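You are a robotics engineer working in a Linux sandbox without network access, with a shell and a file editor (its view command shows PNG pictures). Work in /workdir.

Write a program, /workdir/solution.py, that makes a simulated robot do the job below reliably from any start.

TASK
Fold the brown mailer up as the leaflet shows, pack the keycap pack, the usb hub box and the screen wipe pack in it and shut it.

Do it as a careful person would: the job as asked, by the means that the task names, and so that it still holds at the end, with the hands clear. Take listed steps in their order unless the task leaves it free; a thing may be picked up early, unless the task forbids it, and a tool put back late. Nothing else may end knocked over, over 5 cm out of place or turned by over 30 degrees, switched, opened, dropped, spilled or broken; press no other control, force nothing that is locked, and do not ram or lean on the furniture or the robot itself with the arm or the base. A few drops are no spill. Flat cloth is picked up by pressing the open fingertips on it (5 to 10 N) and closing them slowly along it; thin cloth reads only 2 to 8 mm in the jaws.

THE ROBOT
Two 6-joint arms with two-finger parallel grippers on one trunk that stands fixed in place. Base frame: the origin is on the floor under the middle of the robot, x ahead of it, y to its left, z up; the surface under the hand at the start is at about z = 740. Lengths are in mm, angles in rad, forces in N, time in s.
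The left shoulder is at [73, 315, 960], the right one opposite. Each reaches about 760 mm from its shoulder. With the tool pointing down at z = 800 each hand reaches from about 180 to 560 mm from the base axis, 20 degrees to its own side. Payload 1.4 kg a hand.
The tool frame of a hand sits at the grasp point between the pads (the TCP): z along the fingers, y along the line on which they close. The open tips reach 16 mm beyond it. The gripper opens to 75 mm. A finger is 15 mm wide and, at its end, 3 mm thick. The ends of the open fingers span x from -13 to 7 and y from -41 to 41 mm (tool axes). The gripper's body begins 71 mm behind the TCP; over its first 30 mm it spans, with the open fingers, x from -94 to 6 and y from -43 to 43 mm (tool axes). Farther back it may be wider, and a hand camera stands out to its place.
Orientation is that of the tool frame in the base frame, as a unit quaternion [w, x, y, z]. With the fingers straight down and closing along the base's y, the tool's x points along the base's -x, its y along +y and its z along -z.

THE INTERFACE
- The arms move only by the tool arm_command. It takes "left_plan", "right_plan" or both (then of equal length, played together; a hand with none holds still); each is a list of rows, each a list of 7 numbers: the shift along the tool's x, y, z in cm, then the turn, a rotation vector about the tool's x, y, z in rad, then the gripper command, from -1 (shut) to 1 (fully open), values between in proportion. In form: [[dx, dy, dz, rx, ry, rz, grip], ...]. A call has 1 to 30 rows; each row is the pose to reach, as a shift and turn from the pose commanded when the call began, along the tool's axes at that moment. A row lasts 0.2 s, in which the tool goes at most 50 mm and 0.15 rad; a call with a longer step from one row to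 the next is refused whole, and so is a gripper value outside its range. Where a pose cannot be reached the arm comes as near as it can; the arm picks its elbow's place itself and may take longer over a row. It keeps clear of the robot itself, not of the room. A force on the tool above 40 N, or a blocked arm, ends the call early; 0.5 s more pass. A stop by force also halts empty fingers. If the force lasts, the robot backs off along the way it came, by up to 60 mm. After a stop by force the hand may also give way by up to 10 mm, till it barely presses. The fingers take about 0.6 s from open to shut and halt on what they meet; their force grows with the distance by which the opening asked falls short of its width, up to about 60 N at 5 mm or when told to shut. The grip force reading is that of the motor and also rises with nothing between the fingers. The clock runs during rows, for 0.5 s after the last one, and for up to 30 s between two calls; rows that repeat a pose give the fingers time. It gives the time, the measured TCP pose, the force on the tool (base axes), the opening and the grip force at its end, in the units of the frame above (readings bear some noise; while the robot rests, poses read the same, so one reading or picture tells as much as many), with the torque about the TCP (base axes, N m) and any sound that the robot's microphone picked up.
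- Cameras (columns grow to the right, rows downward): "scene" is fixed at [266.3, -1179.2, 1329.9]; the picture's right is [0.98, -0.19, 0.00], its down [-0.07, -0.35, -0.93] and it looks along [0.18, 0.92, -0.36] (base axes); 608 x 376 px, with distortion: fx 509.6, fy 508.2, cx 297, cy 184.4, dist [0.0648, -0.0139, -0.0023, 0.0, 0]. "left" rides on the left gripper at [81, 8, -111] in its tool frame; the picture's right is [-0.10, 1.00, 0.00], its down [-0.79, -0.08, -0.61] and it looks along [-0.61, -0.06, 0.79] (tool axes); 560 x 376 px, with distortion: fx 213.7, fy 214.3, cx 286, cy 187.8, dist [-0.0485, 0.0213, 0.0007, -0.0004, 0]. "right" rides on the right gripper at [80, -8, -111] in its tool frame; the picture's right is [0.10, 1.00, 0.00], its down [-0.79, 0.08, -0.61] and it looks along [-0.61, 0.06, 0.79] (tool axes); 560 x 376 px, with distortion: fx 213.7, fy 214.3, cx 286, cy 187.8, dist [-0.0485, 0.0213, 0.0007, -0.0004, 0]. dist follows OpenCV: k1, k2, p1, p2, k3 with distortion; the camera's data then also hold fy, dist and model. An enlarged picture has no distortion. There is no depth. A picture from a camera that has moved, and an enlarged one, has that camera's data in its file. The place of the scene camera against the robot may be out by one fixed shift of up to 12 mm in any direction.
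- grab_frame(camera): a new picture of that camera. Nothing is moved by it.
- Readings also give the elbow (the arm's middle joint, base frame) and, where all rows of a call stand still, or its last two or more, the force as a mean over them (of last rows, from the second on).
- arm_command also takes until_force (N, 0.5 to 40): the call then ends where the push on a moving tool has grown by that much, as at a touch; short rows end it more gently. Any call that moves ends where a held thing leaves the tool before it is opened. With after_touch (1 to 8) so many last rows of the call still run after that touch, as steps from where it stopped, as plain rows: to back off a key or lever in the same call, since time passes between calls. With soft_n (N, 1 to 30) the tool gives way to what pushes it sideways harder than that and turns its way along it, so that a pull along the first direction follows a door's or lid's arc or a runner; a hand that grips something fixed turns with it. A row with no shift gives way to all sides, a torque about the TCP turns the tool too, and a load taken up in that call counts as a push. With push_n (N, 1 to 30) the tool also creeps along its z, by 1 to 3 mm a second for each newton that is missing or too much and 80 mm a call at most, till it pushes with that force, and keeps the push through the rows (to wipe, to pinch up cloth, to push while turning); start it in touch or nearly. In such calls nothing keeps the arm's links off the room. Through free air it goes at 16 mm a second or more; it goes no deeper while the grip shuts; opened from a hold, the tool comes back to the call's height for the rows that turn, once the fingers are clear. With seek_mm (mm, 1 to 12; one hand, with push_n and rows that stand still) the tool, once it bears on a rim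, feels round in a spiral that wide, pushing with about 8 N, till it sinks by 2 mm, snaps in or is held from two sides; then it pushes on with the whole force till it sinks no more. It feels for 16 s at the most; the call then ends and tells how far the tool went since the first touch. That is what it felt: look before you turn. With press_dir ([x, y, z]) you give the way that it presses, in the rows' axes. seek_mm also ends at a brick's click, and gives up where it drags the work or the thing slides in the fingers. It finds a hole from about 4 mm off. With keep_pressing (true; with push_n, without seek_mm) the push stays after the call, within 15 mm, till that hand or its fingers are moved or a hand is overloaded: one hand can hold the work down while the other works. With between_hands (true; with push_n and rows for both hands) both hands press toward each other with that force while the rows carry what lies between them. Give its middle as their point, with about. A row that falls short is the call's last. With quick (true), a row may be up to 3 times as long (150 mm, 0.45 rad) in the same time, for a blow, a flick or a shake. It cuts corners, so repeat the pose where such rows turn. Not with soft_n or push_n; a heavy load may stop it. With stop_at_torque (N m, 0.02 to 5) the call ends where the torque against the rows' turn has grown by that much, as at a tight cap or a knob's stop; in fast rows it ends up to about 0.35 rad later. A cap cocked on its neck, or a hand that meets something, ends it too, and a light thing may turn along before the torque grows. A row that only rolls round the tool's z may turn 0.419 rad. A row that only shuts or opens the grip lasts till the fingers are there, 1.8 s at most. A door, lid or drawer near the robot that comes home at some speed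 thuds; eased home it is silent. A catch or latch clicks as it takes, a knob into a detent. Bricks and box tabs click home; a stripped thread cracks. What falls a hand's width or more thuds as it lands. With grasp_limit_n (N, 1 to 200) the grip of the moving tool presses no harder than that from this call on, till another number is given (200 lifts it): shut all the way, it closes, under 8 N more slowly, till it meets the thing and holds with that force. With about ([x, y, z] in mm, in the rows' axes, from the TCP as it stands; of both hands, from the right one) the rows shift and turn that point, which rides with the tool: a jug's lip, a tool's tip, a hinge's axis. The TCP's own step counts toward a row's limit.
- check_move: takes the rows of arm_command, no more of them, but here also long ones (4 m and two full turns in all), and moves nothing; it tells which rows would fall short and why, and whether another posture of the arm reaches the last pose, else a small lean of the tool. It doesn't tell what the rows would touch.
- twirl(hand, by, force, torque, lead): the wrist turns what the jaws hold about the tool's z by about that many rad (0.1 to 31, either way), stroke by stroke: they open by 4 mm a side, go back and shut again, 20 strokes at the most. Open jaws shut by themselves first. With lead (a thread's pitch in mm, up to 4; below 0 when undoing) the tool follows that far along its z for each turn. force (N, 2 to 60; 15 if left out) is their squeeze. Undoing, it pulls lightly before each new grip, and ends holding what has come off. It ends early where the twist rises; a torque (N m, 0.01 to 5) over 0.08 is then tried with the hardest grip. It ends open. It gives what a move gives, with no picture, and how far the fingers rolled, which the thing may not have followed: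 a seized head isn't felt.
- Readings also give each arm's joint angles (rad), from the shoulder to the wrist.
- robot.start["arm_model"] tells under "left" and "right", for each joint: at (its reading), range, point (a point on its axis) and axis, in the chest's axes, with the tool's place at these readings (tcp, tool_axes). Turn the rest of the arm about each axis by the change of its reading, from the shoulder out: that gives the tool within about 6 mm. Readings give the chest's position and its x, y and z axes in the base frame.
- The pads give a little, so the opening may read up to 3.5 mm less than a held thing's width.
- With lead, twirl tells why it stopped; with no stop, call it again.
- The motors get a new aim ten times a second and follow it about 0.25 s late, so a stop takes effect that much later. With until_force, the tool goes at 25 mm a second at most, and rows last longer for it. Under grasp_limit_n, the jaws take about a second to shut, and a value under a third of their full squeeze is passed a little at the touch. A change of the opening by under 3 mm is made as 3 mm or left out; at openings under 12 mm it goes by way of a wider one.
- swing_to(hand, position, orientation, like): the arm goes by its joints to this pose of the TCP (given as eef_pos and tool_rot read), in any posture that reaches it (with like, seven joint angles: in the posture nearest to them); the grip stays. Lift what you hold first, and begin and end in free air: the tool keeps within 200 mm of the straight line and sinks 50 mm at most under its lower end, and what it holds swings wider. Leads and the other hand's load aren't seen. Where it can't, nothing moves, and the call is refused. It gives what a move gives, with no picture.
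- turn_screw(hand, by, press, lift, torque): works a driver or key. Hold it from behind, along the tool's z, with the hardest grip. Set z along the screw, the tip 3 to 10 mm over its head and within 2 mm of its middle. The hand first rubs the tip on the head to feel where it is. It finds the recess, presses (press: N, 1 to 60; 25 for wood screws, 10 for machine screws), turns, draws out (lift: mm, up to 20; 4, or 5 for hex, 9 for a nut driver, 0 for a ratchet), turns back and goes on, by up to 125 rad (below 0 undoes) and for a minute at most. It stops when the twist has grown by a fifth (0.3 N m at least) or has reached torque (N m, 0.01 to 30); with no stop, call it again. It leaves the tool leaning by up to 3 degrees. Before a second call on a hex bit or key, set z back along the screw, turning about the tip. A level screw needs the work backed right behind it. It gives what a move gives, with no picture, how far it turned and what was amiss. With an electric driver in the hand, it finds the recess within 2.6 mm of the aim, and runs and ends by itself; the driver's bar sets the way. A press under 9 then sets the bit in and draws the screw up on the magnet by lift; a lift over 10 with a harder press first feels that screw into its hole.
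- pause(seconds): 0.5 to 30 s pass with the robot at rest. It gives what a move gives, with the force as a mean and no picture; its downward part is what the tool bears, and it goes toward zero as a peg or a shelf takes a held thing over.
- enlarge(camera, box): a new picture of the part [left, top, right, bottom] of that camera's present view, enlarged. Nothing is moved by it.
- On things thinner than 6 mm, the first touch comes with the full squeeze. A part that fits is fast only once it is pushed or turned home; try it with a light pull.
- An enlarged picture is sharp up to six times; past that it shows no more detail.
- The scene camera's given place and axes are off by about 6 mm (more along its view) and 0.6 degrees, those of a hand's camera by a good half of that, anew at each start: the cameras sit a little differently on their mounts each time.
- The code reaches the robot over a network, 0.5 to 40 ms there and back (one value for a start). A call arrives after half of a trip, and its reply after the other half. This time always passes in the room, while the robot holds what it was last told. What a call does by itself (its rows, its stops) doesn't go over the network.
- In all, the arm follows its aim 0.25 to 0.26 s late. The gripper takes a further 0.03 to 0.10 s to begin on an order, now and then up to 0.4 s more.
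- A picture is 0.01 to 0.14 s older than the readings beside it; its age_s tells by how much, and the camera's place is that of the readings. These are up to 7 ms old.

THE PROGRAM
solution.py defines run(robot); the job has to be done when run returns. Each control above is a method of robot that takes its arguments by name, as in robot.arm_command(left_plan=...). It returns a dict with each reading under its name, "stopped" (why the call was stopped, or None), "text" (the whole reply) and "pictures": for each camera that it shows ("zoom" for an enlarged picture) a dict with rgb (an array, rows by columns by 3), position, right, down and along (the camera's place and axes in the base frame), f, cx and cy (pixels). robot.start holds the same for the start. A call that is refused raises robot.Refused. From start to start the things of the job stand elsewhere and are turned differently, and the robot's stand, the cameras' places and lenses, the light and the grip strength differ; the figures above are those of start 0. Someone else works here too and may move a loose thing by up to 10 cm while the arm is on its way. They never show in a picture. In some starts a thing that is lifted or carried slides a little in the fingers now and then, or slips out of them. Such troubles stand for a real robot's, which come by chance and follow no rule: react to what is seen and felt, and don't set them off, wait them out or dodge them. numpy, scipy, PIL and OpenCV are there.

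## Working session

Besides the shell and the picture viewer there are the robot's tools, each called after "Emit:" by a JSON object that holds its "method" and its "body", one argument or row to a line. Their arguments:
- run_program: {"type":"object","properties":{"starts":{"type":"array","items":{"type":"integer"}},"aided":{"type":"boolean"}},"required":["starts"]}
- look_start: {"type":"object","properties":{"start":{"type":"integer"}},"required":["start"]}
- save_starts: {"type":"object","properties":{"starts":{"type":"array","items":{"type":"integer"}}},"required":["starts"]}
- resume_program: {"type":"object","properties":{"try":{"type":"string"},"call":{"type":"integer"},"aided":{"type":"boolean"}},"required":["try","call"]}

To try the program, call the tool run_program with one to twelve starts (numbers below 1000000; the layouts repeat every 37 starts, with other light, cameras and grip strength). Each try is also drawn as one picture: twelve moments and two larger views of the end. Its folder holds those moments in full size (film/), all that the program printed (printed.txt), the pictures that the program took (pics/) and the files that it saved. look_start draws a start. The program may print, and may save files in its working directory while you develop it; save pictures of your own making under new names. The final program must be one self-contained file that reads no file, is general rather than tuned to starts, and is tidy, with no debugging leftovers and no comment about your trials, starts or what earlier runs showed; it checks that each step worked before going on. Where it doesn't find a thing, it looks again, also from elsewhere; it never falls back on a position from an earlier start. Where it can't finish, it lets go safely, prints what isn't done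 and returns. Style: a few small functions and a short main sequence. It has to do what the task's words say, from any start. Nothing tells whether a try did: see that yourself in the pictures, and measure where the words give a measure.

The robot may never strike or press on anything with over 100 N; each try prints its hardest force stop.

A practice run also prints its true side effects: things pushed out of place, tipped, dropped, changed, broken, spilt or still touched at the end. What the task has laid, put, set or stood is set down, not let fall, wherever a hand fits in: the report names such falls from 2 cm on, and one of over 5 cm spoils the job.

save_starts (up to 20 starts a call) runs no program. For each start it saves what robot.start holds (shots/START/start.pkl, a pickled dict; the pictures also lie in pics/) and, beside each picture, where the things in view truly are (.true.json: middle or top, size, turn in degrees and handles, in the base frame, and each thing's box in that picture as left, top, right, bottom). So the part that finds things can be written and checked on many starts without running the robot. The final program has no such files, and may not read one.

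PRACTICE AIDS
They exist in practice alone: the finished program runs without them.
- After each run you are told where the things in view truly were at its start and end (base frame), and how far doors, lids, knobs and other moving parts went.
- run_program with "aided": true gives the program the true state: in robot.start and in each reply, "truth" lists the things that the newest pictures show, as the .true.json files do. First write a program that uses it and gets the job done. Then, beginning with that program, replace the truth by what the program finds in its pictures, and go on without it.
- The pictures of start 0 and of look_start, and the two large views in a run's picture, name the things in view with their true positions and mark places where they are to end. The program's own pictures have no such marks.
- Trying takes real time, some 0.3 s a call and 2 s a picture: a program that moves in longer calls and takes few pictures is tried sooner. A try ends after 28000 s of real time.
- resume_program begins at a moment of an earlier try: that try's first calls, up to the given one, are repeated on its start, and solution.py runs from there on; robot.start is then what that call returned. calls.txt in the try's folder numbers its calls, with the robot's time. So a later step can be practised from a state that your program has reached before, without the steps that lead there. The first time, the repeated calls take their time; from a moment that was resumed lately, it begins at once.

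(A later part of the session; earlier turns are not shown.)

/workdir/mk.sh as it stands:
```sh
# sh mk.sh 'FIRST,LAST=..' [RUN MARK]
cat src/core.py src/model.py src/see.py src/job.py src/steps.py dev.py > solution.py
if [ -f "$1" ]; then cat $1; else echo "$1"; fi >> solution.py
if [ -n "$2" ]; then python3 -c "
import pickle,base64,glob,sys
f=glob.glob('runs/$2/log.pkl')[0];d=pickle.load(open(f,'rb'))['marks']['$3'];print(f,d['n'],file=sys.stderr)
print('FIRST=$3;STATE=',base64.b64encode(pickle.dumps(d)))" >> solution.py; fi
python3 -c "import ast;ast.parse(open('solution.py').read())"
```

```bash
cd /workdir && cat src/see.py src/job.py
```

```text
# ------------------------------------------------------------------ seeing

FINGER_OUTLINE = np.array([(-30, 1.2, -11), (-7, .3, 16), (6, .2, 16.9), (6, 3.3, 18.3), (6, 8.2, -9.5), (6, 25.5, -51)])


def grown(mask, size):
    return cv2.dilate(np.uint8(mask), np.ones((size, size))) > 0


def shrunk(mask, size):
    return ~grown(~mask, size)


class View:
    """A picture sorted by colour, and the place of its camera."""

    def __init__(self, picture):
        self.focal = np.array([picture["f"], picture.get("fy", picture["f"])])
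        self.middle = np.array([picture["cx"], picture["cy"]])
        u, _, vt = np.linalg.svd(np.array([picture["right"], picture["down"], picture["along"]]).T)
        self.eye, self.axes = np.array(picture["position"], float), u @ vt
        lens = np.r_[np.c_[np.diag(self.focal), self.middle], [[0, 0, 1]]]
        maps = cv2.initUndistortRectifyMap(lens, np.array(picture.get("dist", np.zeros(5)), float), None, lens,
                                           picture["rgb"].shape[1::-1], cv2.CV_32F)
        rgb = cv2.remap(np.float32(picture["rgb"]) + 2, *maps, cv2.INTER_LINEAR, borderMode=cv2.BORDER_REPLICATE)
        self.sort_colours(cv2.GaussianBlur(rgb, (0, 0), .7))

    def sort_colours(self, rgb):
        plain = rgb[rgb[..., 0] < 1.22 * rgb[..., 2]]
        black, light = np.percentile(plain[:, 1], (8, 60))
        white = np.median(plain[plain[:, 1] >= light], 0)
        rgb = rgb * (white[1] / white)
        self.grey, vivid = rgb.mean(2), np.ptp(rgb, axis=2)
        rg, gb = np.log(rgb[..., 0] / rgb[..., 1]), np.log(rgb[..., 1] / rgb[..., 2])
        hues = {"brown": (rg + gb > .27) & (gb < 2.8 * rg), "yellow": (gb > .55) & (gb > 2.8 * rg) & (rg > 0),
                "green": (rg < -.22) & (gb > .05), "blue": (rg < -.15) & (gb < -.25)}
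        cores = {name: shrunk(hue & (vivid > 8), 2) for name, hue in hues.items()}
        cores["brown"] &= ~grown(shrunk(cores["yellow"], 3), 9)
        strong = vivid > .45 * cv2.dilate(vivid, np.ones((7, 7)))
        self.masks = {name: core | (grown(core, 5) & strong) for name, core in cores.items()}
        dark = (self.grey < 2.2 * black) & ~cores["brown"]
        self.masks["robot"] = grown(shrunk(dark, 6), 10)
        self.masks["brown"] |= dark & grown(cores["brown"], 9)
        self.background = ~np.any(list(self.masks.values()), 0)

    def card(self):
        """What is brown, but for small patches, such as the leaflet's drawings, and all that lies close to them."""
        _, labels, stats, _ = cv2.connectedComponentsWithStats(np.uint8(self.masks["brown"]))
        small = (stats[:, 4] > 25) & (stats[:, 4] < min(2500, .2 * stats[1:, 4].max(initial=0)))
        return self.masks["brown"] & ~self.masks["robot"] & ~grown(small[labels] & ~self.masks["robot"], 45)

    def project(self, points):
        d = (points - self.eye) @ self.axes
        return self.middle + self.focal * d[..., :2] / np.maximum(d[..., 2:], 1)

    def silhouette(self, faces):
        """How much of each pixel these polygons cover."""
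        height, width = self.grey.shape
        canvas = np.zeros((2 * height, 2 * width), np.uint8)
        for face in faces:
            if ((face - self.eye) @ self.axes[:, 2]).min() < 10:
                face = np.linspace(face, np.roll(face, -1, 0), 20, axis=1).reshape(-1, 3)
                face = face[(face - self.eye) @ self.axes[:, 2] > 10]
            if len(face):
                cv2.fillPoly(canvas, [np.int32(self.project(face) * 32 + 8.5)], 255, shift=4)
        return cv2.resize(canvas, (width, height), interpolation=cv2.INTER_AREA) / np.float32(255)


class Fit:
    """Fits the numbers of a model, which gives polygons for them, to what has one colour in some views."""

    def __init__(self, views, colour, model, expected, spreads):
        self.model, self.expected, self.spreads = model, np.array(expected, float), np.array(spreads, float)
        self.x, self.views = self.expected.copy(), views
        self.seen = [np.float32(view.card() if colour == "brown" else view.masks[colour]) for view in views]
        self.known = [seen + view.background for view, seen in zip(views, self.seen)]

    def misfit(self, x, coarse):
        faces, parts = self.model(x), [(x - self.expected) / self.spreads]
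        for view, seen, known in zip(self.views, self.seen, self.known):
            image = (view.silhouette(faces) - seen) * known
            for _ in range(coarse):
                image = cv2.pyrDown(image) * 1.4
            parts.append(image.ravel())
        return np.concatenate(parts)

    def scan(self, index, values):
        trials = [self.x]
        for value in values:
            trials.append(self.x.copy())
            trials[-1][index] = value
        self.x = min(trials, key=lambda x: np.square(self.misfit(x, 2)).sum())

    def refine(self, levels):
        for coarse in levels:
            steps = np.eye(len(self.x)) * .4 * 2 ** coarse
            slopes = np.array([self.misfit(self.x + step, coarse) - self.misfit(self.x - step, coarse) for step in steps])
            self.covariance = 4 * steps @ np.linalg.inv(slopes @ slopes.T) @ steps
            way = np.linalg.solve(slopes @ slopes.T, slopes @ self.misfit(self.x, coarse)) @ steps * 2
            self.x = min((self.x - share * way for share in (0, .5, 1, 2, 4)),
                         key=lambda x: np.square(self.misfit(x, coarse)).sum())
        return self.x

    def agreement(self):
        """The share of the model's outline along which the colour is seen to end, and the pixels that bear it out."""
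        good = bad = 0
        for view, seen in zip(self.views, self.seen):
            shape = view.silhouette(self.model(self.x)) > .5
            inner, outer = shrunk(shape, 5) & ~shrunk(shape, 7), grown(shape, 7) & ~grown(shape, 5)
            good += seen[inner].sum()
            bad += view.background[inner].sum() + seen[outer].sum()
        return good / (good + bad + 20)


def locate(thing, views):
    """Puts the thing where it best fits a patch of its colour on the table; tells whether there is one."""
    best = least = .7
    for view in views:
        _, _, stats, middles = cv2.connectedComponentsWithStats(np.uint8(view.masks[thing.colour]))
        for patch in 1 + np.argsort(-stats[1:, 4])[:3]:
            ray = view.axes @ np.r_[(middles[patch] - view.middle) / view.focal, 1]
            x, y, _ = view.eye + ray * (TABLE + 8 - view.eye[2]) / min(ray[2], -.01)
            area = view.silhouette(thing.moved((x, y, 0)).faces()).sum()
            if not (150 < x < 800 and abs(y) < 720 and .25 * area < stats[patch, 4] < 2.5 * area):
                continue
            fit = Fit([view], thing.colour, lambda place: thing.moved(place).faces(), (x, y, 0), (200, 200, 500))
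            size = int(np.log2(area) / 2) - 2
            fit.refine([size] * 3)
            fit.scan(2, range(-90, 90, 12))
            fit.refine(np.repeat(range(size, 0, -1), 2))
            if fit.agreement() > best:
                best = fit.agreement()
                thing.put(*fit.x)
    return best > least


def fit_mailer(mailer, views, creases):
    """Sees anew where the mailer stands, how its walls and lid lean, and how far these creases are folded."""
    folds = mailer.folds
    spreads = {name: .3 if folds["inner", LEFT] > 80 else 5 for name in ("front", "back") if folds[name] > 5}
    spreads.update({name: 4 for name, before in (("lid", "back"), ("tuck", "tuck")) if folds[before] > 30})
    spreads.update(dict.fromkeys(creases, 20))
    indices = [3 + list(spreads).index(name) for name in creases]
    for reach, levels in ((5, (3, 2)), (80, (5, 5, 4, 4, 4, 3, 3, 2))):
        fit = Fit(views, "brown", lambda x: mailer.moved(x[:3], folds={**folds, **dict(zip(spreads, x[3:]))}).faces(),
                  [*mailer.place, *map(folds.get, spreads)], [reach, reach, reach / 2, *spreads.values()])
        for some in (levels, (2, 1, 1)):
            fit.scan(indices, product(range(0, 100, 23), repeat=len(indices)))
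            for index in indices:
                fit.scan(index, range(-28, 120, 7))
            fit.refine(some)
        if fit.agreement() > .75:
            mailer.put(*fit.x[:3])
            return folds.update(zip(spreads, fit.x[3:]))
    raise Trouble("the mailer does not look as expected")


def is_packed(pack, mailer, view):
    """Whether the pack's colour is seen inside the box."""
    inside = mailer.world([(u, v, 15) for u, v in mirrored([(-50, 80), (50, 80)])])
    return (view.silhouette([inside]) * view.masks[pack.colour]).sum() > 150


def table_edge(views, farthest):
    """How far ahead the table begins: the last line across the views at which the ground changes in brightness."""
    xs = np.arange(200, max(farthest, 230), 2.0)
    grid = np.stack(np.broadcast_arrays(xs[:, None], np.arange(-240, 241, 4), TABLE), -1)
    ground = np.hstack([map_coordinates(np.where(shrunk(view.background, 5), np.log(view.grey), np.nan).T,
                                        view.project(grid).transpose(2, 0, 1), order=1, cval=np.nan) for view in views])
    rises = np.ma.masked_invalid(ground[4:] - ground[:-4])
    return xs[:-4][(abs(np.ma.median(rises, 1).filled(0)) > .09) & (rises.count(1) > 20)].max(initial=xs[0])


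def fit_mount(picture, p, R, width):
    """The hand camera's place and turn in the tool frame, from the outline of the open fingers."""
    view = View(picture)
    eye, axes = R.T @ (view.eye - p), R.T @ view.axes
    outline = FINGER_OUTLINE + [0, width / 2, 0]
    shares = [np.linspace(*s) for s in ((.1, .8, 6), (.15, .7, 5), (.4, .6, 5), (.15, .85, 8), (.1, .7, 10))]
    rim = np.array([(a + (b - a) * s, unit(b - a)) for a, b, some in zip(outline, outline[1:], shares) for s in some])
    points, along = np.vstack([rim, rim * [1, -1, 1]]).transpose(1, 0, 2)

    def pixels(nudge, where=points):
        view.eye, view.axes = eye + nudge[:3], rotation(nudge[3:] / 200) @ axes
        return view.project(where)
    nudge = np.zeros(6)
    for reach in (10, 6, 3, 2):
        out = unit((pixels(nudge, points + along / 5) - pixels(nudge))[:, ::-1] * np.repeat([(1, -1), (-1, 1)], len(rim), 0))
        found, rise = steepest_rise(np.log(view.grey + 8) * 50 if reach > 2 else view.grey, pixels(nudge), out, reach)
        nudge = least_squares(lambda x: np.r_[((pixels(x) - found) * out).sum(1)[rise > 6], x[:3] / 10, x[3:] / 4.7],
                              nudge, loss="cauchy", f_scale=max(.5, reach / 5)).x
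    return np.r_[eye + nudge[:3], rotvec(rotation(nudge[3:] / 200) @ axes)]


def steepest_rise(image, pixels, ways, reach):
    """Where the image rises most steeply within `reach` pixels along each way, and by how much."""
    steps = np.arange(-reach - 1, reach + 1.01, .25)
    values = map_coordinates(image.T, (pixels + steps[:, None, None] * ways).T, order=1, mode="nearest")
    rises, steps = values[:, 8:] - values[:, :-8], steps[4:-4]
    best = rises.max(1)
    weights = np.clip(rises - .6 * best[:, None], 0, None) * (abs(steps - steps[rises.argmax(1), None]) < 2) + 1e-9
    offsets = weights @ steps / weights.sum(1)
    return pixels + offsets[:, None] * ways, best * (abs(offsets) < reach - .3)


# ------------------------------------------------------- hands and eyes

LOOKOUT = (-30, 150, 200), (75, 35, 0)
FRONT_LOOKOUT = (-75, 70, 190), (20, 35, 0)
LOW_LOOKOUT = (-20, 180, 130), (85, 50, 0)
REST = (20, 300, 180), (0, 15, 0)
BENCH = Thing(360, 0, 0)  # where both hands reach best


class Hand(Arm):
    """An arm with its camera, led in the frame of the mailer."""

    def __init__(self, job, side, reading):
        super().__init__(side, reading)
        self.job, self.mounts = job, []

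    @property
    def other(self):
        return self.job.hand(-self.side)

    def at(self, point, angles, width=0, push=(0, 0, 0), finger=0, frame=None):
        """An aim with v counted toward the hand's own side; `finger` puts one fingertip at the point."""
        frame, own = frame or self.job.mailer, np.array([1, self.side, 1])
        axes = frame.axes @ attitude(self.side, *angles)
        return Aim(frame.world(own * point) - finger * self.side * width / 2 * axes[:, 1], axes, width,
                   frame.axes @ (own * push))

    def above(self, aim, height):
        """An aim that high over the given one, drawn in as far as is needed to reach it."""
        easy = self.at(*REST, aim.width, frame=BENCH)
        return next(filter(self.reaches, (aim.but((0, 0, height)).toward(easy, k / 10) for k in range(10))), easy)

    def go(self, *aims, step=8, **options):
        self.job.go({self: aims}, step, **options)

    def travel(self, *aims):
        self.job.travel({self: aims})

    def follow(self, *aims, **options):
        self.job.follow({self: aims}, **options)

    def rest(self):
        self.travel(self.at(*REST, frame=BENCH))

    def look(self, *creases, place=LOOKOUT):
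        self.job.look(*creases, hands=[self], place=place)

    def view(self):
        self.job.wait(1)
        picture = self.job.robot.grab_frame(camera=self.name)["pictures"][self.name]
        if self.width > 70 and len(self.mounts) < 3:
            self.mounts.append(fit_mount(picture, *chain(self.side, self.q)[:2], self.width))
        view, mount, (p, R) = View(picture), np.median(self.mounts, 0), self.pose()
        view.eye, view.axes = p + R @ mount[:3], R @ rotation(mount[3:])
        return view

    def calibrate(self):
        """Learns how the hand differs from its readings, from how the flat blank appears to it."""
        view, blank, scale = self.view(), self.job.mailer, np.repeat([1, .01], 3)
        centre = blank.world((50, 0, 0))
        faces = [face - centre for face in blank.faces()]
        fit = Fit([view], "brown", lambda x: [centre - x[:3] + face @ rotation(x[3:] * scale[3:]) for face in faces],
                  np.zeros(6), np.repeat([40, 10], 3))
        fit.refine((4, 4, 3, 3, 2, 2, 1, 1, 1))
        if fit.agreement() > .85:
            self.learn(fit.x * scale, fit.covariance * np.outer(scale, scale), centre)

    @contextmanager
    def holding(self, point, angles, push, opening=0, width=0, aside=0):
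        """Holds the mailer down while the other hand, which first looks where it then stands, works on it."""
        hold, self.job.holder = self.at(point, angles, width, push), self
        near = hold.but(aside * self.job.mailer.axes[:, 0], opening)
        self.travel(near.but((0, 0, 50)))
        self.follow(near.but((0, 0, 25)), near.but((0, 0, 8)), step=10, most=5)
        self.go(near, *[hold.but()] * 4)
        if opening > width:
            if self.width < 1:
                raise Trouble("the fingers missed the wall")
            self.job.mailer.put(*self.job.site)
            hold = self.at(point, angles, width, push)
            self.follow(hold.but(), step=4, most=5)
        self.go(*[hold.but(push=(0, 0, push[2] * share)) for share in (.4, 1)], hold)
        if not self.other.load:
            self.other.look()
        if max(np.linalg.norm(self.at(point, angles).tip - hold.tip), hold.tip[2] - self.tip()[2]) > 15:
            raise Trouble("the mailer moved")
        yield
        self.go(*[hold.but()] * 2, *[hold.but(width=opening)] * 3, hold.but((0, 0, 50), opening), step=10)
        self.job.holder = None


class Job(Body):
    """The hands, and the things as they were last seen."""

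    def __init__(self, robot):
        super().__init__(robot, [Hand(self, side, robot.start) for side in (LEFT, RIGHT)])
        self.mailer, self.unsure, self.holder = Mailer(), [], None
        self.packs = [Pack("screen wipe pack", "blue", 75, 50, 16), Pack("usb hub box", "green", 90, 40, 18),
                      Pack("keycap pack", "yellow", 70, 45, 18)]

    def hand(self, side):
        return self.arms[int(side < 0)]

    def search(self, *things):
        """Finds the things anywhere on the table, looking from one place after another."""
        for place in (((-90, 280, 220), (10, 15, 0)), ((-60, 160, 220), (50, 15, 0)), ((-80, 430, 220), (-10, 5, 0)),
                      ((30, 300, 200), (0, 25, 0))):
            self.travel({hand: [hand.at(*place, 75, frame=BENCH)] for hand in self.arms})
            views = [hand.view() for hand in self.arms]
            things = [thing for thing in things if not locate(thing, views)]
            if things:
                views = [View(self.robot.grab_frame(camera="scene")["pictures"]["scene"])]
                things = [thing for thing in things if not locate(thing, views)]
            if not things:
                return
        raise Trouble(f"the {things[0].name} is not to be seen")

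    def look(self, *creases, hands=(), place=LOOKOUT):
        """Looks at the mailer and at these creases of it; gives the views."""
        frame = Thing(*np.clip(self.mailer.place, (290, -40, -8), (420, 130, 12)))
        ways = {hand: [hand.at(*place, frame=frame)] for hand in hands or self.arms}
        if any(np.linalg.norm(hand.aim.tip - aim.tip) > 25 for hand, (aim,) in ways.items()):
            self.travel(ways)
        views = [hand.view() for hand in ways]
        fit_mailer(self.mailer, views, creases)
        return views


# ------------------------------------------------------------ making room

def survey(job):
    """Finds the things, and lets each hand learn on the flat blank where it truly is."""
    job.search(job.mailer)
    for place in (((-20, 190, 200), (45, 15, 0)), ((20, 230, 130), (90, 25, 0)), ((-70, 130, 130), (0, 20, 15)),
                  ((30, 150, 110), (110, 10, -10)), LOOKOUT):
        job.travel({hand: [hand.at(*place, 75, frame=BENCH)] for hand in job.arms})
        for hand in job.arms:
            hand.calibrate()
    views = job.look()
    x, y, turn = job.mailer.place
    job.table_edge, job.table_middle = table_edge(views, min(x - 60, 370)), y
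    job.site = np.array([max(390, job.table_edge + 68), 0, 0])
    job.first_site = np.clip((np.vstack(job.mailer.faces())[:, 0].max() - 290, y, turn),
                             (max(280, job.table_edge + 58), 0, 0), (max(360, job.table_edge + 58), 130, 20))
    job.search(*job.packs)


def slide(job, thing, goal, presses):
    """Slides a thing to a place under the fingertips; `presses` gives each hand's point on it and its axes."""
    def aim(point, axes, share, lift=0, force=0, drag=0.0):
        way = thing.moved(goal).world(point) - thing.world(point)
        return Aim(thing.moved(thing.place + (goal - thing.place) * share).world(point) + (0, 0, lift), axes, 0,
                   force * (drag * way / (np.linalg.norm(way) + 3) - (0, 0, 1)))

    def ways(*stages):
        return {hand: [aim(*press, *stage) for stage in stages] for hand, press in presses.items()}
    end = 1.15  # the fingertips slip a little
    job.travel(ways((0, 50)))
    job.follow(ways((0, 20), (0, 8)), step=12, most=5)
    job.go(ways((0,), (0, 0, 4), *[(0, 0, 7)] * 2, *[(share, 0, 7, .5) for share in (*np.linspace(0, 1, 6), end, end)]), 6)
    job.go(ways((end, 0, 7), (end,), (end, 40)))
    thing.put(*goal)


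def press_on_blank(hand, goal):
    """A point on the hand's side of the blank, and tool axes, that the hand reaches all the way to the goal."""
    mailer = hand.job.mailer
    for u, v, yaw, tilt in ((-20, 125, 80, 0), (-20, 125, 50, 10), (-40, 90, 50, 10), (30, 110, 85, 0), (40, 90, 90, -10),
                            (90, 110, 85, 0)):
        point, axes = (u, v * hand.side, 6), attitude(hand.side, yaw, 26, 0, tilt)
        if hand.reaches(*[Aim(mailer.moved(place).world(point) + (dx, 0, 30), axes)
                          for place in (mailer.place, goal) for dx in (-20, 20)]):
            return point, axes
    raise Trouble("the mailer is out of reach")


def place_mailer(job, goal):
    job.look()
    for slack in np.outer((1, 1, 1, 1.5, 2, 2), (14, 14, 5)):
        if (abs(goal - job.mailer.place) < slack).all():
            return
        slide(job, job.mailer, goal, {hand: press_on_blank(hand, goal) for hand in job.arms})
        job.look()
    raise Trouble("the mailer does not slide")


# ---------------------------------------------------------------- the packs

GRIP_HEIGHT = 10
PACKING_PITCHES = (33, 38, 27, 44)  # with which a hand gets in under the open lid


def grasps(hand, pack, pitches=PACKING_PITCHES):
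    """The pitches and turns at which the hand can take the pack, with its camera clear of the box; the best first."""
    found = []
    for pitch in pitches:
        for turn in pack.place[2] + np.array([0, 180]):
            aim = hand.at((0, 0, 7), (0, pitch, 0), frame=Thing(*pack.place[:2], turn))
            if hand.reaches(aim, aim.but((0, 0, 70))) and (abs(aim.camera()[1]) > 135 or pitches != PACKING_PITCHES):
                found.append((pitch, turn))
    return found


def inspect(hand, pack, aim):
    """Looks at the pack from an aim above it; tells whether it lies where it was thought to."""
    before = pack.place
    if np.linalg.norm(aim.camera() - hand.aim.camera()) > 90:
        hand.travel(hand.above(aim, 70))
    hand.travel(aim)
    if not locate(pack, [hand.view()]):
        hand.job.search(pack)
    pack.put(*pack.place[:2], before[2] + (pack.place[2] - before[2] + 90) % 180 - 90)
    return np.linalg.norm(pack.place - before) < 15


def draw_near(hand, pack):
    """Slides a pack that is too far off to be taken toward the hand's shoulder."""
    way = (pack.centre - chain(hand.side, hand.q)[2][0]) * (1, 1, 0)
    for pitch in range(25, 60, 5):
        aim = Aim(pack.world((0, 0, 70)), rotation([0, 0, np.arctan2(way[1], way[0])]) @ attitude(hand.side, 0, pitch, 0))
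        if hand.reaches(aim, aim.but(15 * unit(way) - (0, 0, 55))):
            break
    if inspect(hand, pack, aim):
        slide(hand.job, pack, pack.place - 90 * unit(way), {hand: ((0, 0, pack.size[2] + 3), aim.axes)})


def take(job, pack, pitches):
    """Grips the pack across its width; gives the hand and its pitch."""
    for _ in range(8):
        hand = job.hand(pack.place[1])
        if not grasps(hand, pack, pitches):
            draw_near(hand, pack)
            continue
        pitch, turn = grasps(hand, pack, pitches)[0]
        pack.put(*pack.place[:2], turn)
        if all(inspect(hand, pack, hand.at((0, 0, z), (0, pitch, 0), 75, frame=pack)) for z in (70, 32)):
            aim = hand.at((0, 0, GRIP_HEIGHT), (0, pitch, 0), 75, frame=pack)
            hand.follow(aim.but((0, 0, 15)), aim.but((0, 0, 5)), aim, most=6)
            hand.go(*[aim.but(width=0)] * 7, grasp_limit_n=15)
            job.wait(1.5)
            if abs(hand.width - pack.size[1] + 1) > 4:
                break
            hand.load, hand.grasp = pack, aim
            return hand, pitch
    raise Trouble(f"the {pack.name} was not gripped")


def release(hand, play):
    pack, hand.load = hand.load, None
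    if hand.width < pack.size[1] - 6:
        raise Trouble(f"the {pack.name} slipped")
    hand.go(*[hand.aim.but(width=pack.size[1] + play)] * 3, grasp_limit_n=200)


def is_clear(job, pack, margin):
    """Whether the pack lies clear of all that the mailer and the fingers sweep while it is slid and folded."""
    places = [*np.linspace(job.mailer.place, job.first_site, 5), *np.linspace(job.first_site, job.site, 5)]
    swept = [face for place in places for face in Mailer(*place).faces()]
    swept += [Thing(*job.first_site).world((275, 120, 0)), *Thing(*job.site).world([(0, 275, 0), (0, -275, 0)])]
    return np.linalg.norm(np.vstack(swept) - pack.centre, axis=1).min() > pack.size[0] / 2 + margin


def free_spots(job, hand, pack):
    """Places on the table, the nearest first, where the pack would be out of the way and easy to take."""
    spots = [pack.moved((x, y, np.degrees(np.arctan2(y - 300 * hand.side, x - 60)) - hand.side * slant))
             for x in np.arange(max(280, job.table_edge + 55), 560, 20) for y in hand.side * np.arange(260, 560, 20)
             for slant in (10, 60) if abs(y - job.table_middle) < 500]
    for spot in sorted(spots, key=lambda spot: np.linalg.norm(spot.centre - pack.centre)):
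        gap = min(np.linalg.norm(spot.centre - other.centre) for other in job.packs if other is not pack)
        if gap > 130 and is_clear(job, spot, 45) and len(grasps(hand, spot)) > 2:
            yield spot


def make_room(job, pack):
    """Sets the pack down elsewhere if it is in the way or lies badly for packing."""
    if is_clear(job, pack, 35) and len(grasps(job.hand(pack.place[1]), pack)) > 1:
        return
    hand, pitch = take(job, pack, (25, 33, 15, 42, 5, -5, -15, -25))
    lifted = hand.aim.but((0, 0, 30))
    for spot in free_spots(job, hand, pack):
        aim = hand.at((0, 0, GRIP_HEIGHT + 1), (0, pitch, 0), frame=spot)
        if hand.reaches(*[lifted.toward(aim, share) for share in np.linspace(.2, 1, 5)]):
            hand.go(lifted, aim.but((0, 0, 30)), step=14)
            hand.follow(aim.but((0, 0, 8)), aim)
            pack.put(*spot.place)
            break
    release(hand, 20)
    hand.travel(hand.above(hand.aim, 120))
```

```bash
cd /workdir && cat dev.py && sh mk.sh "LAST=17"
```

```text
# ---- development harness
import pickle, base64, traceback, time, sys, types, io, zlib
np.set_printoptions(precision=1,suppress=True,linewidth=200)
NAME={'front wall':'front','back wall':'back','lid':'lid','tuck flap':'tuck'};SHORT=dict(front='F',back='B',lid='Lid',tuck='T')
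for _s,_k in((1,'left'),(-1,'right')):
    for _a,_b,_c in(('front ear','front ear','fe'),('back ear','back ear','be'),('outer wall','outer','o'),('wall top','top','t'),('inner wall','inner','i'),('lid wing','wing','w')): NAME[_k+' '+_a]=(_b,_s);SHORT[_b,_s]=_k[0]+_c
def true_mailer(T,fresh):
    m=T['brown mailer'];an=[np.radians(m['yaw']+90)]
    for k,o in(('front wall',90),('back wall',-90),('left outer wall',0),('right outer wall',180)):
        if k in fresh and 'fake' not in T[k]: an+=[np.arctan2(T[k]['axis'][1],T[k]['axis'][0])-np.radians(o)]*2
    r=Mailer(*m['centre'][:2],np.degrees(np.angle(np.exp(2j*np.array(an)).sum())/2));r.folds.update({v:float(T[k]['now']) for k,v in NAME.items() if k in T});return r
def I(x): return str(np.round(x).astype(int).tolist()).replace(',','')
class Spy:
    def __init__(s,r):
        s.r=r;s.start=r.start;s.Refused=r.Refused;s.n=0;s.f=open('out.txt','w');s.T={};s.fresh=set();s.log=[];s.marks={};s.tag='';s.kw={};s.job=None;s.last=r.start;s.old={};s.moves=[];s.looks=[]
        s.seen(r.start)
        if 'scene' in r.start.get('pictures',{}): s.scene={k:v for k,v in r.start['pictures']['scene'].items() if k!='rgb'}
    def seen(s,r):
        if r.get('truth'):
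            d={t['name'].replace('brown mailer ',''):t for t in r['truth']};s.T.update(d);s.fresh=set(d)
            for w,sg in(('back',1),('front',-1)):
                for sd,k in((1,'left'),(-1,'right')):
                    if w+' wall' not in d and f'{k} {w} ear' in d:
                        a=np.array(d[f'{k} {w} ear']['axis'])*sd;s.T[w+' wall']=dict(s.T.get(w+' wall',{}),now=np.degrees(np.arctan2(a[2]*sg,np.hypot(*a[:2])*np.sign(a[0]))),fake=1);s.fresh.add(w+' wall')
    def P(s,*a): print(*a,file=s.f,flush=True)
    def __getattr__(s,name):
        def call(**kw):
            r=getattr(s.r,name)(**kw);s.n+=1;s.seen(r);s.kw=kw
            if 't' in r and 'left_width' in r: s.last=r
            if r.get('stopped'): s.P('! STOPPED',s.n,r['stopped'][:110])
            for l in r['text'].split('\n'):
                if name=='arm_command' and l.strip() and not l.startswith(('t:','left_','right_','left joints','right joints','chest','stopped','truth','stops so')): s.P('!',s.n,l[:200])
            for k,p in (r.get('pictures') or {}).items():
                if name in('grab_frame','enlarge'): s.log.append(dict(n=s.n,tag=s.tag,cam=kw['camera'],pic={**p,'rgb':cv2.imencode('.png',p['rgb'])[1]},T=dict(s.T),fresh=s.fresh,state=s.state()))
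            return r
        return call
    def state(s):
        if s.job is None: return
        s.job.robot=None;b=zlib.compress(pickle.dumps(s.job));s.job.robot=s;return b
    def mark(s,name): s.marks[name]=dict(n=s.n,state=s.state(),scene=s.scene,T=dict(s.T))
    def zoom(s,P,half,tag=''):
        c=s.scene;d=np.array(P)-c['position'];z=d@c['along'];s.tag=tag
        x=c['cx']+c['f']*(d@c['right'])/z;y=c['cy']+c['f']*(d@c['down'])/z;h=c['f']*half/z
        s.enlarge(camera='scene',box=[int(v) for v in(max(0,x-1.6*h),max(0,y-h),min(608,x+1.6*h),min(376,y+h))]);s.tag=''
    def new(s,k,v):
        r='' if s.old.get(k)==v else v;s.old[k]=v;return r
    def place(s,x,y,turn):
        a,b=getattr(s.job,'gauge',(Thing(),Thing()));return np.r_[b.world(a.local(np.array([x,y,740])))[:2],turn-a.place[2]+b.place[2]]
    def packs(s):
        o='';m=s.job.mailer
        for p in s.job.packs:
            if p.name in s.fresh:
                t=s.T[p.name];q=s.place(*t['centre'][:2],t['yaw'])
                if s.new(p.name,str((t['centre'],t['yaw'],t.get('tilt')))): o+=f" {p.name[:3]}{I(m.local(np.r_[q[:2],t['centre'][2]]))}{(q[2]-m.place[2]+90)%180-90:.0f}/{t.get('tilt')}"
        return o
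    def st(s,tag=''):
        b=s.job;m=b.mailer
        o=f"{tag} #{s.n} "+' '.join(s.new(a.name,f"{a.name[0].upper()}{I(m.local(a.tip()))}e{I(m.axes.T@(a.tip()-a.aim.tip))}w{a.width:.{int(7<a.width<13)}f}"+(f"f{s.last[a.name+'_contact_force'][2]:.0f}" if a.name+'_plan' in s.kw and s.last[a.name+'_contact_force'][2]>8 else '')) for a in b.arms)
        if 'brown mailer' in s.fresh: t=s.T['brown mailer'];o+=s.new('M',f" M{I(s.place(*true_mailer(s.T,s.fresh).place)-m.place)}"+(f"/{t.get('tilt')}" if t.get('tilt') else ''))
        o+=' '+' '.join(s.new(k,f"{SHORT[NAME[k]]}={round(s.T[k]['now'],1 if tag=='press' and 'wall' in k and k[0] in 'lr' else None)}") for k in sorted(s.fresh) if k in NAME and (abs(s.T[k]['now'])>1.6 or k in s.old))
        s.P('   '+' '.join((o+s.packs()).split()))
def _wrap(cls,name,after):
    f=getattr(cls,name)
    def g(*a,**k):
        try: return f(*a,**k)
        finally: after(*a,**k)
    setattr(cls,name,g)
def _caller():
    f=sys._getframe(2)
    while f.f_code.co_name in('g','fine','go','travel','follow','<genexpr>','<lambda>'): f=f.f_back
    return f.f_code.co_name
def _went(b,ways,step=8,**k):
    f=sys._getframe(2)
    if f.f_code.co_name=='follow' and _caller() not in FINE: pass
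    elif step<30 or _caller() not in('look','search','survey','inspect','slide','holding'): S.st(_caller())
    for a in ways:
        if not a.aim.push.any(): S.moves.append((a.side,step,_caller(),a.q,a.wanted,a.command,a.drive))
def _agree(f,_=Fit.agreement): S.agree=_(f);return S.agree
def _looked(b,*c,hands=(),**k):
    m=b.mailer;o=f"look {len(hands) and hands[0].name[0]} #{S.n} {I(m.place)} a={S.agree:.2f}"
    t=true_mailer(S.T,S.fresh) if S.T else None
    if t: o+=f" err{m.place-S.place(*t.place)}"
    for n,a in m.folds.items():
        if S.new(('est',n),f'{a:.1f}') not in('','0.0') or (t and abs(t.folds[n]-a)>8): o+=f" {SHORT[n]}={a:.0f}"+(f"({t.folds[n]:.0f})" if t else '')
    S.P(' '+' '.join(o.split()));S.looks.append((S.n,c,len(hands) or 2))
def _locate(th,views,_=locate):
    r=_(th,views);t=S.T.get(th.name);o=''
    if t and r: e=th.place-S.place(*t['centre'][:2],t['yaw']);e[2]=(e[2]+90)%180-90;o=f'err{e}'
    S.P(f' locate #{S.n}',th.name[:6],r,I(th.place),o);return r
def hooks():
    global locate,let_go
    def let_go(b,_=let_go):
        e=sys.exc_info()[1]
        if e: S.P('== RETRY',repr(e),[f'{f.name}:{f.lineno}' for f in traceback.extract_tb(e.__traceback__) if f.name not in('g','fine','go','play','attempt')]);S.zoom(b.mailer.world((0,0,80)),200,'fail')
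        _(b)
    def fine(b,ways,step=8,_=Body.go,**k):
        name=_caller()
        if name not in FINE or step==30: return _(b,ways,step,**k)
        for i,aims in enumerate(zip(*ways.values())):
            if i: S.st(' .')
            _(b,{a:[x] for a,x in zip(ways,aims)},step,**k)
    Body.go=fine
    _wrap(Body,'go',_went);_wrap(Body,'follow',lambda *a,**k:S.st(_caller()));_wrap(Body,'wait',lambda b,t:t>1 and S.st('wait'));_wrap(Job,'look',_looked);Fit.agreement=_agree;locate=_locate
    _wrap(Arm,'learn',lambda a,m,c,_:S.P('  learn',a.name,m*np.repeat([1,1000],3),np.sqrt(np.diag(c))*np.repeat([1,1000],3),round(S.agree,2)))
class Unp(pickle.Unpickler):
    def find_class(s,m,n): return globals()[n] if not m.startswith(('numpy','builtins','copyreg')) and n in globals() else super().find_class(m,n)
def loads(b): return Unp(io.BytesIO(zlib.decompress(b))).load()
_m=types.ModuleType('sol');sys.modules['sol']=_m
for _k,_v in list(globals().items()):
    if isinstance(_v,type) and _v.__module__==Spy.__module__ and _v is not Spy: setattr(_m,_k,_v);_v.__module__='sol'
FIRST,LAST,TRIES,FINE=0,99,4,()
def run(robot):
    global S
    S=Spy(robot);hooks()
    try:
        if 'STATE' in globals():
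            d=pickle.loads(base64.b64decode(STATE));b=loads(d['state']);b.holder=None;[vars(a).setdefault('clicked',False) for a in b.arms];b.robot=S;S.n=d['n'];S.scene=d['scene'];S.T={**d['T'],**S.T} if S.T else {}
        else: b=Job(S)
        S.job=b
        if 'test' in globals(): return test(b)
        for i,(name,step,*args) in list(enumerate(steps(b)))[FIRST:LAST+1]:
            S.mark(str(i));S.P(f'== {i} {name} call {S.n} t={S.last["t"]:.0f}')
            step(b,*args) if TRIES==1 else attempt(b,step,*args)
            if i==0 and S.T: b.gauge=(true_mailer(S.T,S.fresh),Thing(*b.mailer.place));S.P(' sites',I(b.first_site),I(b.site),'edge',b.table_edge)
        S.mark(str(i+1));S.P(f'== END call {S.n} t={S.last["t"]:.0f}')
    except Exception as e:
        S.P('== FAIL',repr(e),[f'{f.name}:{f.lineno}' for f in traceback.extract_tb(e.__traceback__) if f.name!='g']);S.zoom(S.job.mailer.world((0,0,80)),200,'fail')
    finally: pickle.dump(dict(log=S.log,marks=S.marks,moves=S.moves,looks=S.looks),open('log.pkl','wb'))
```

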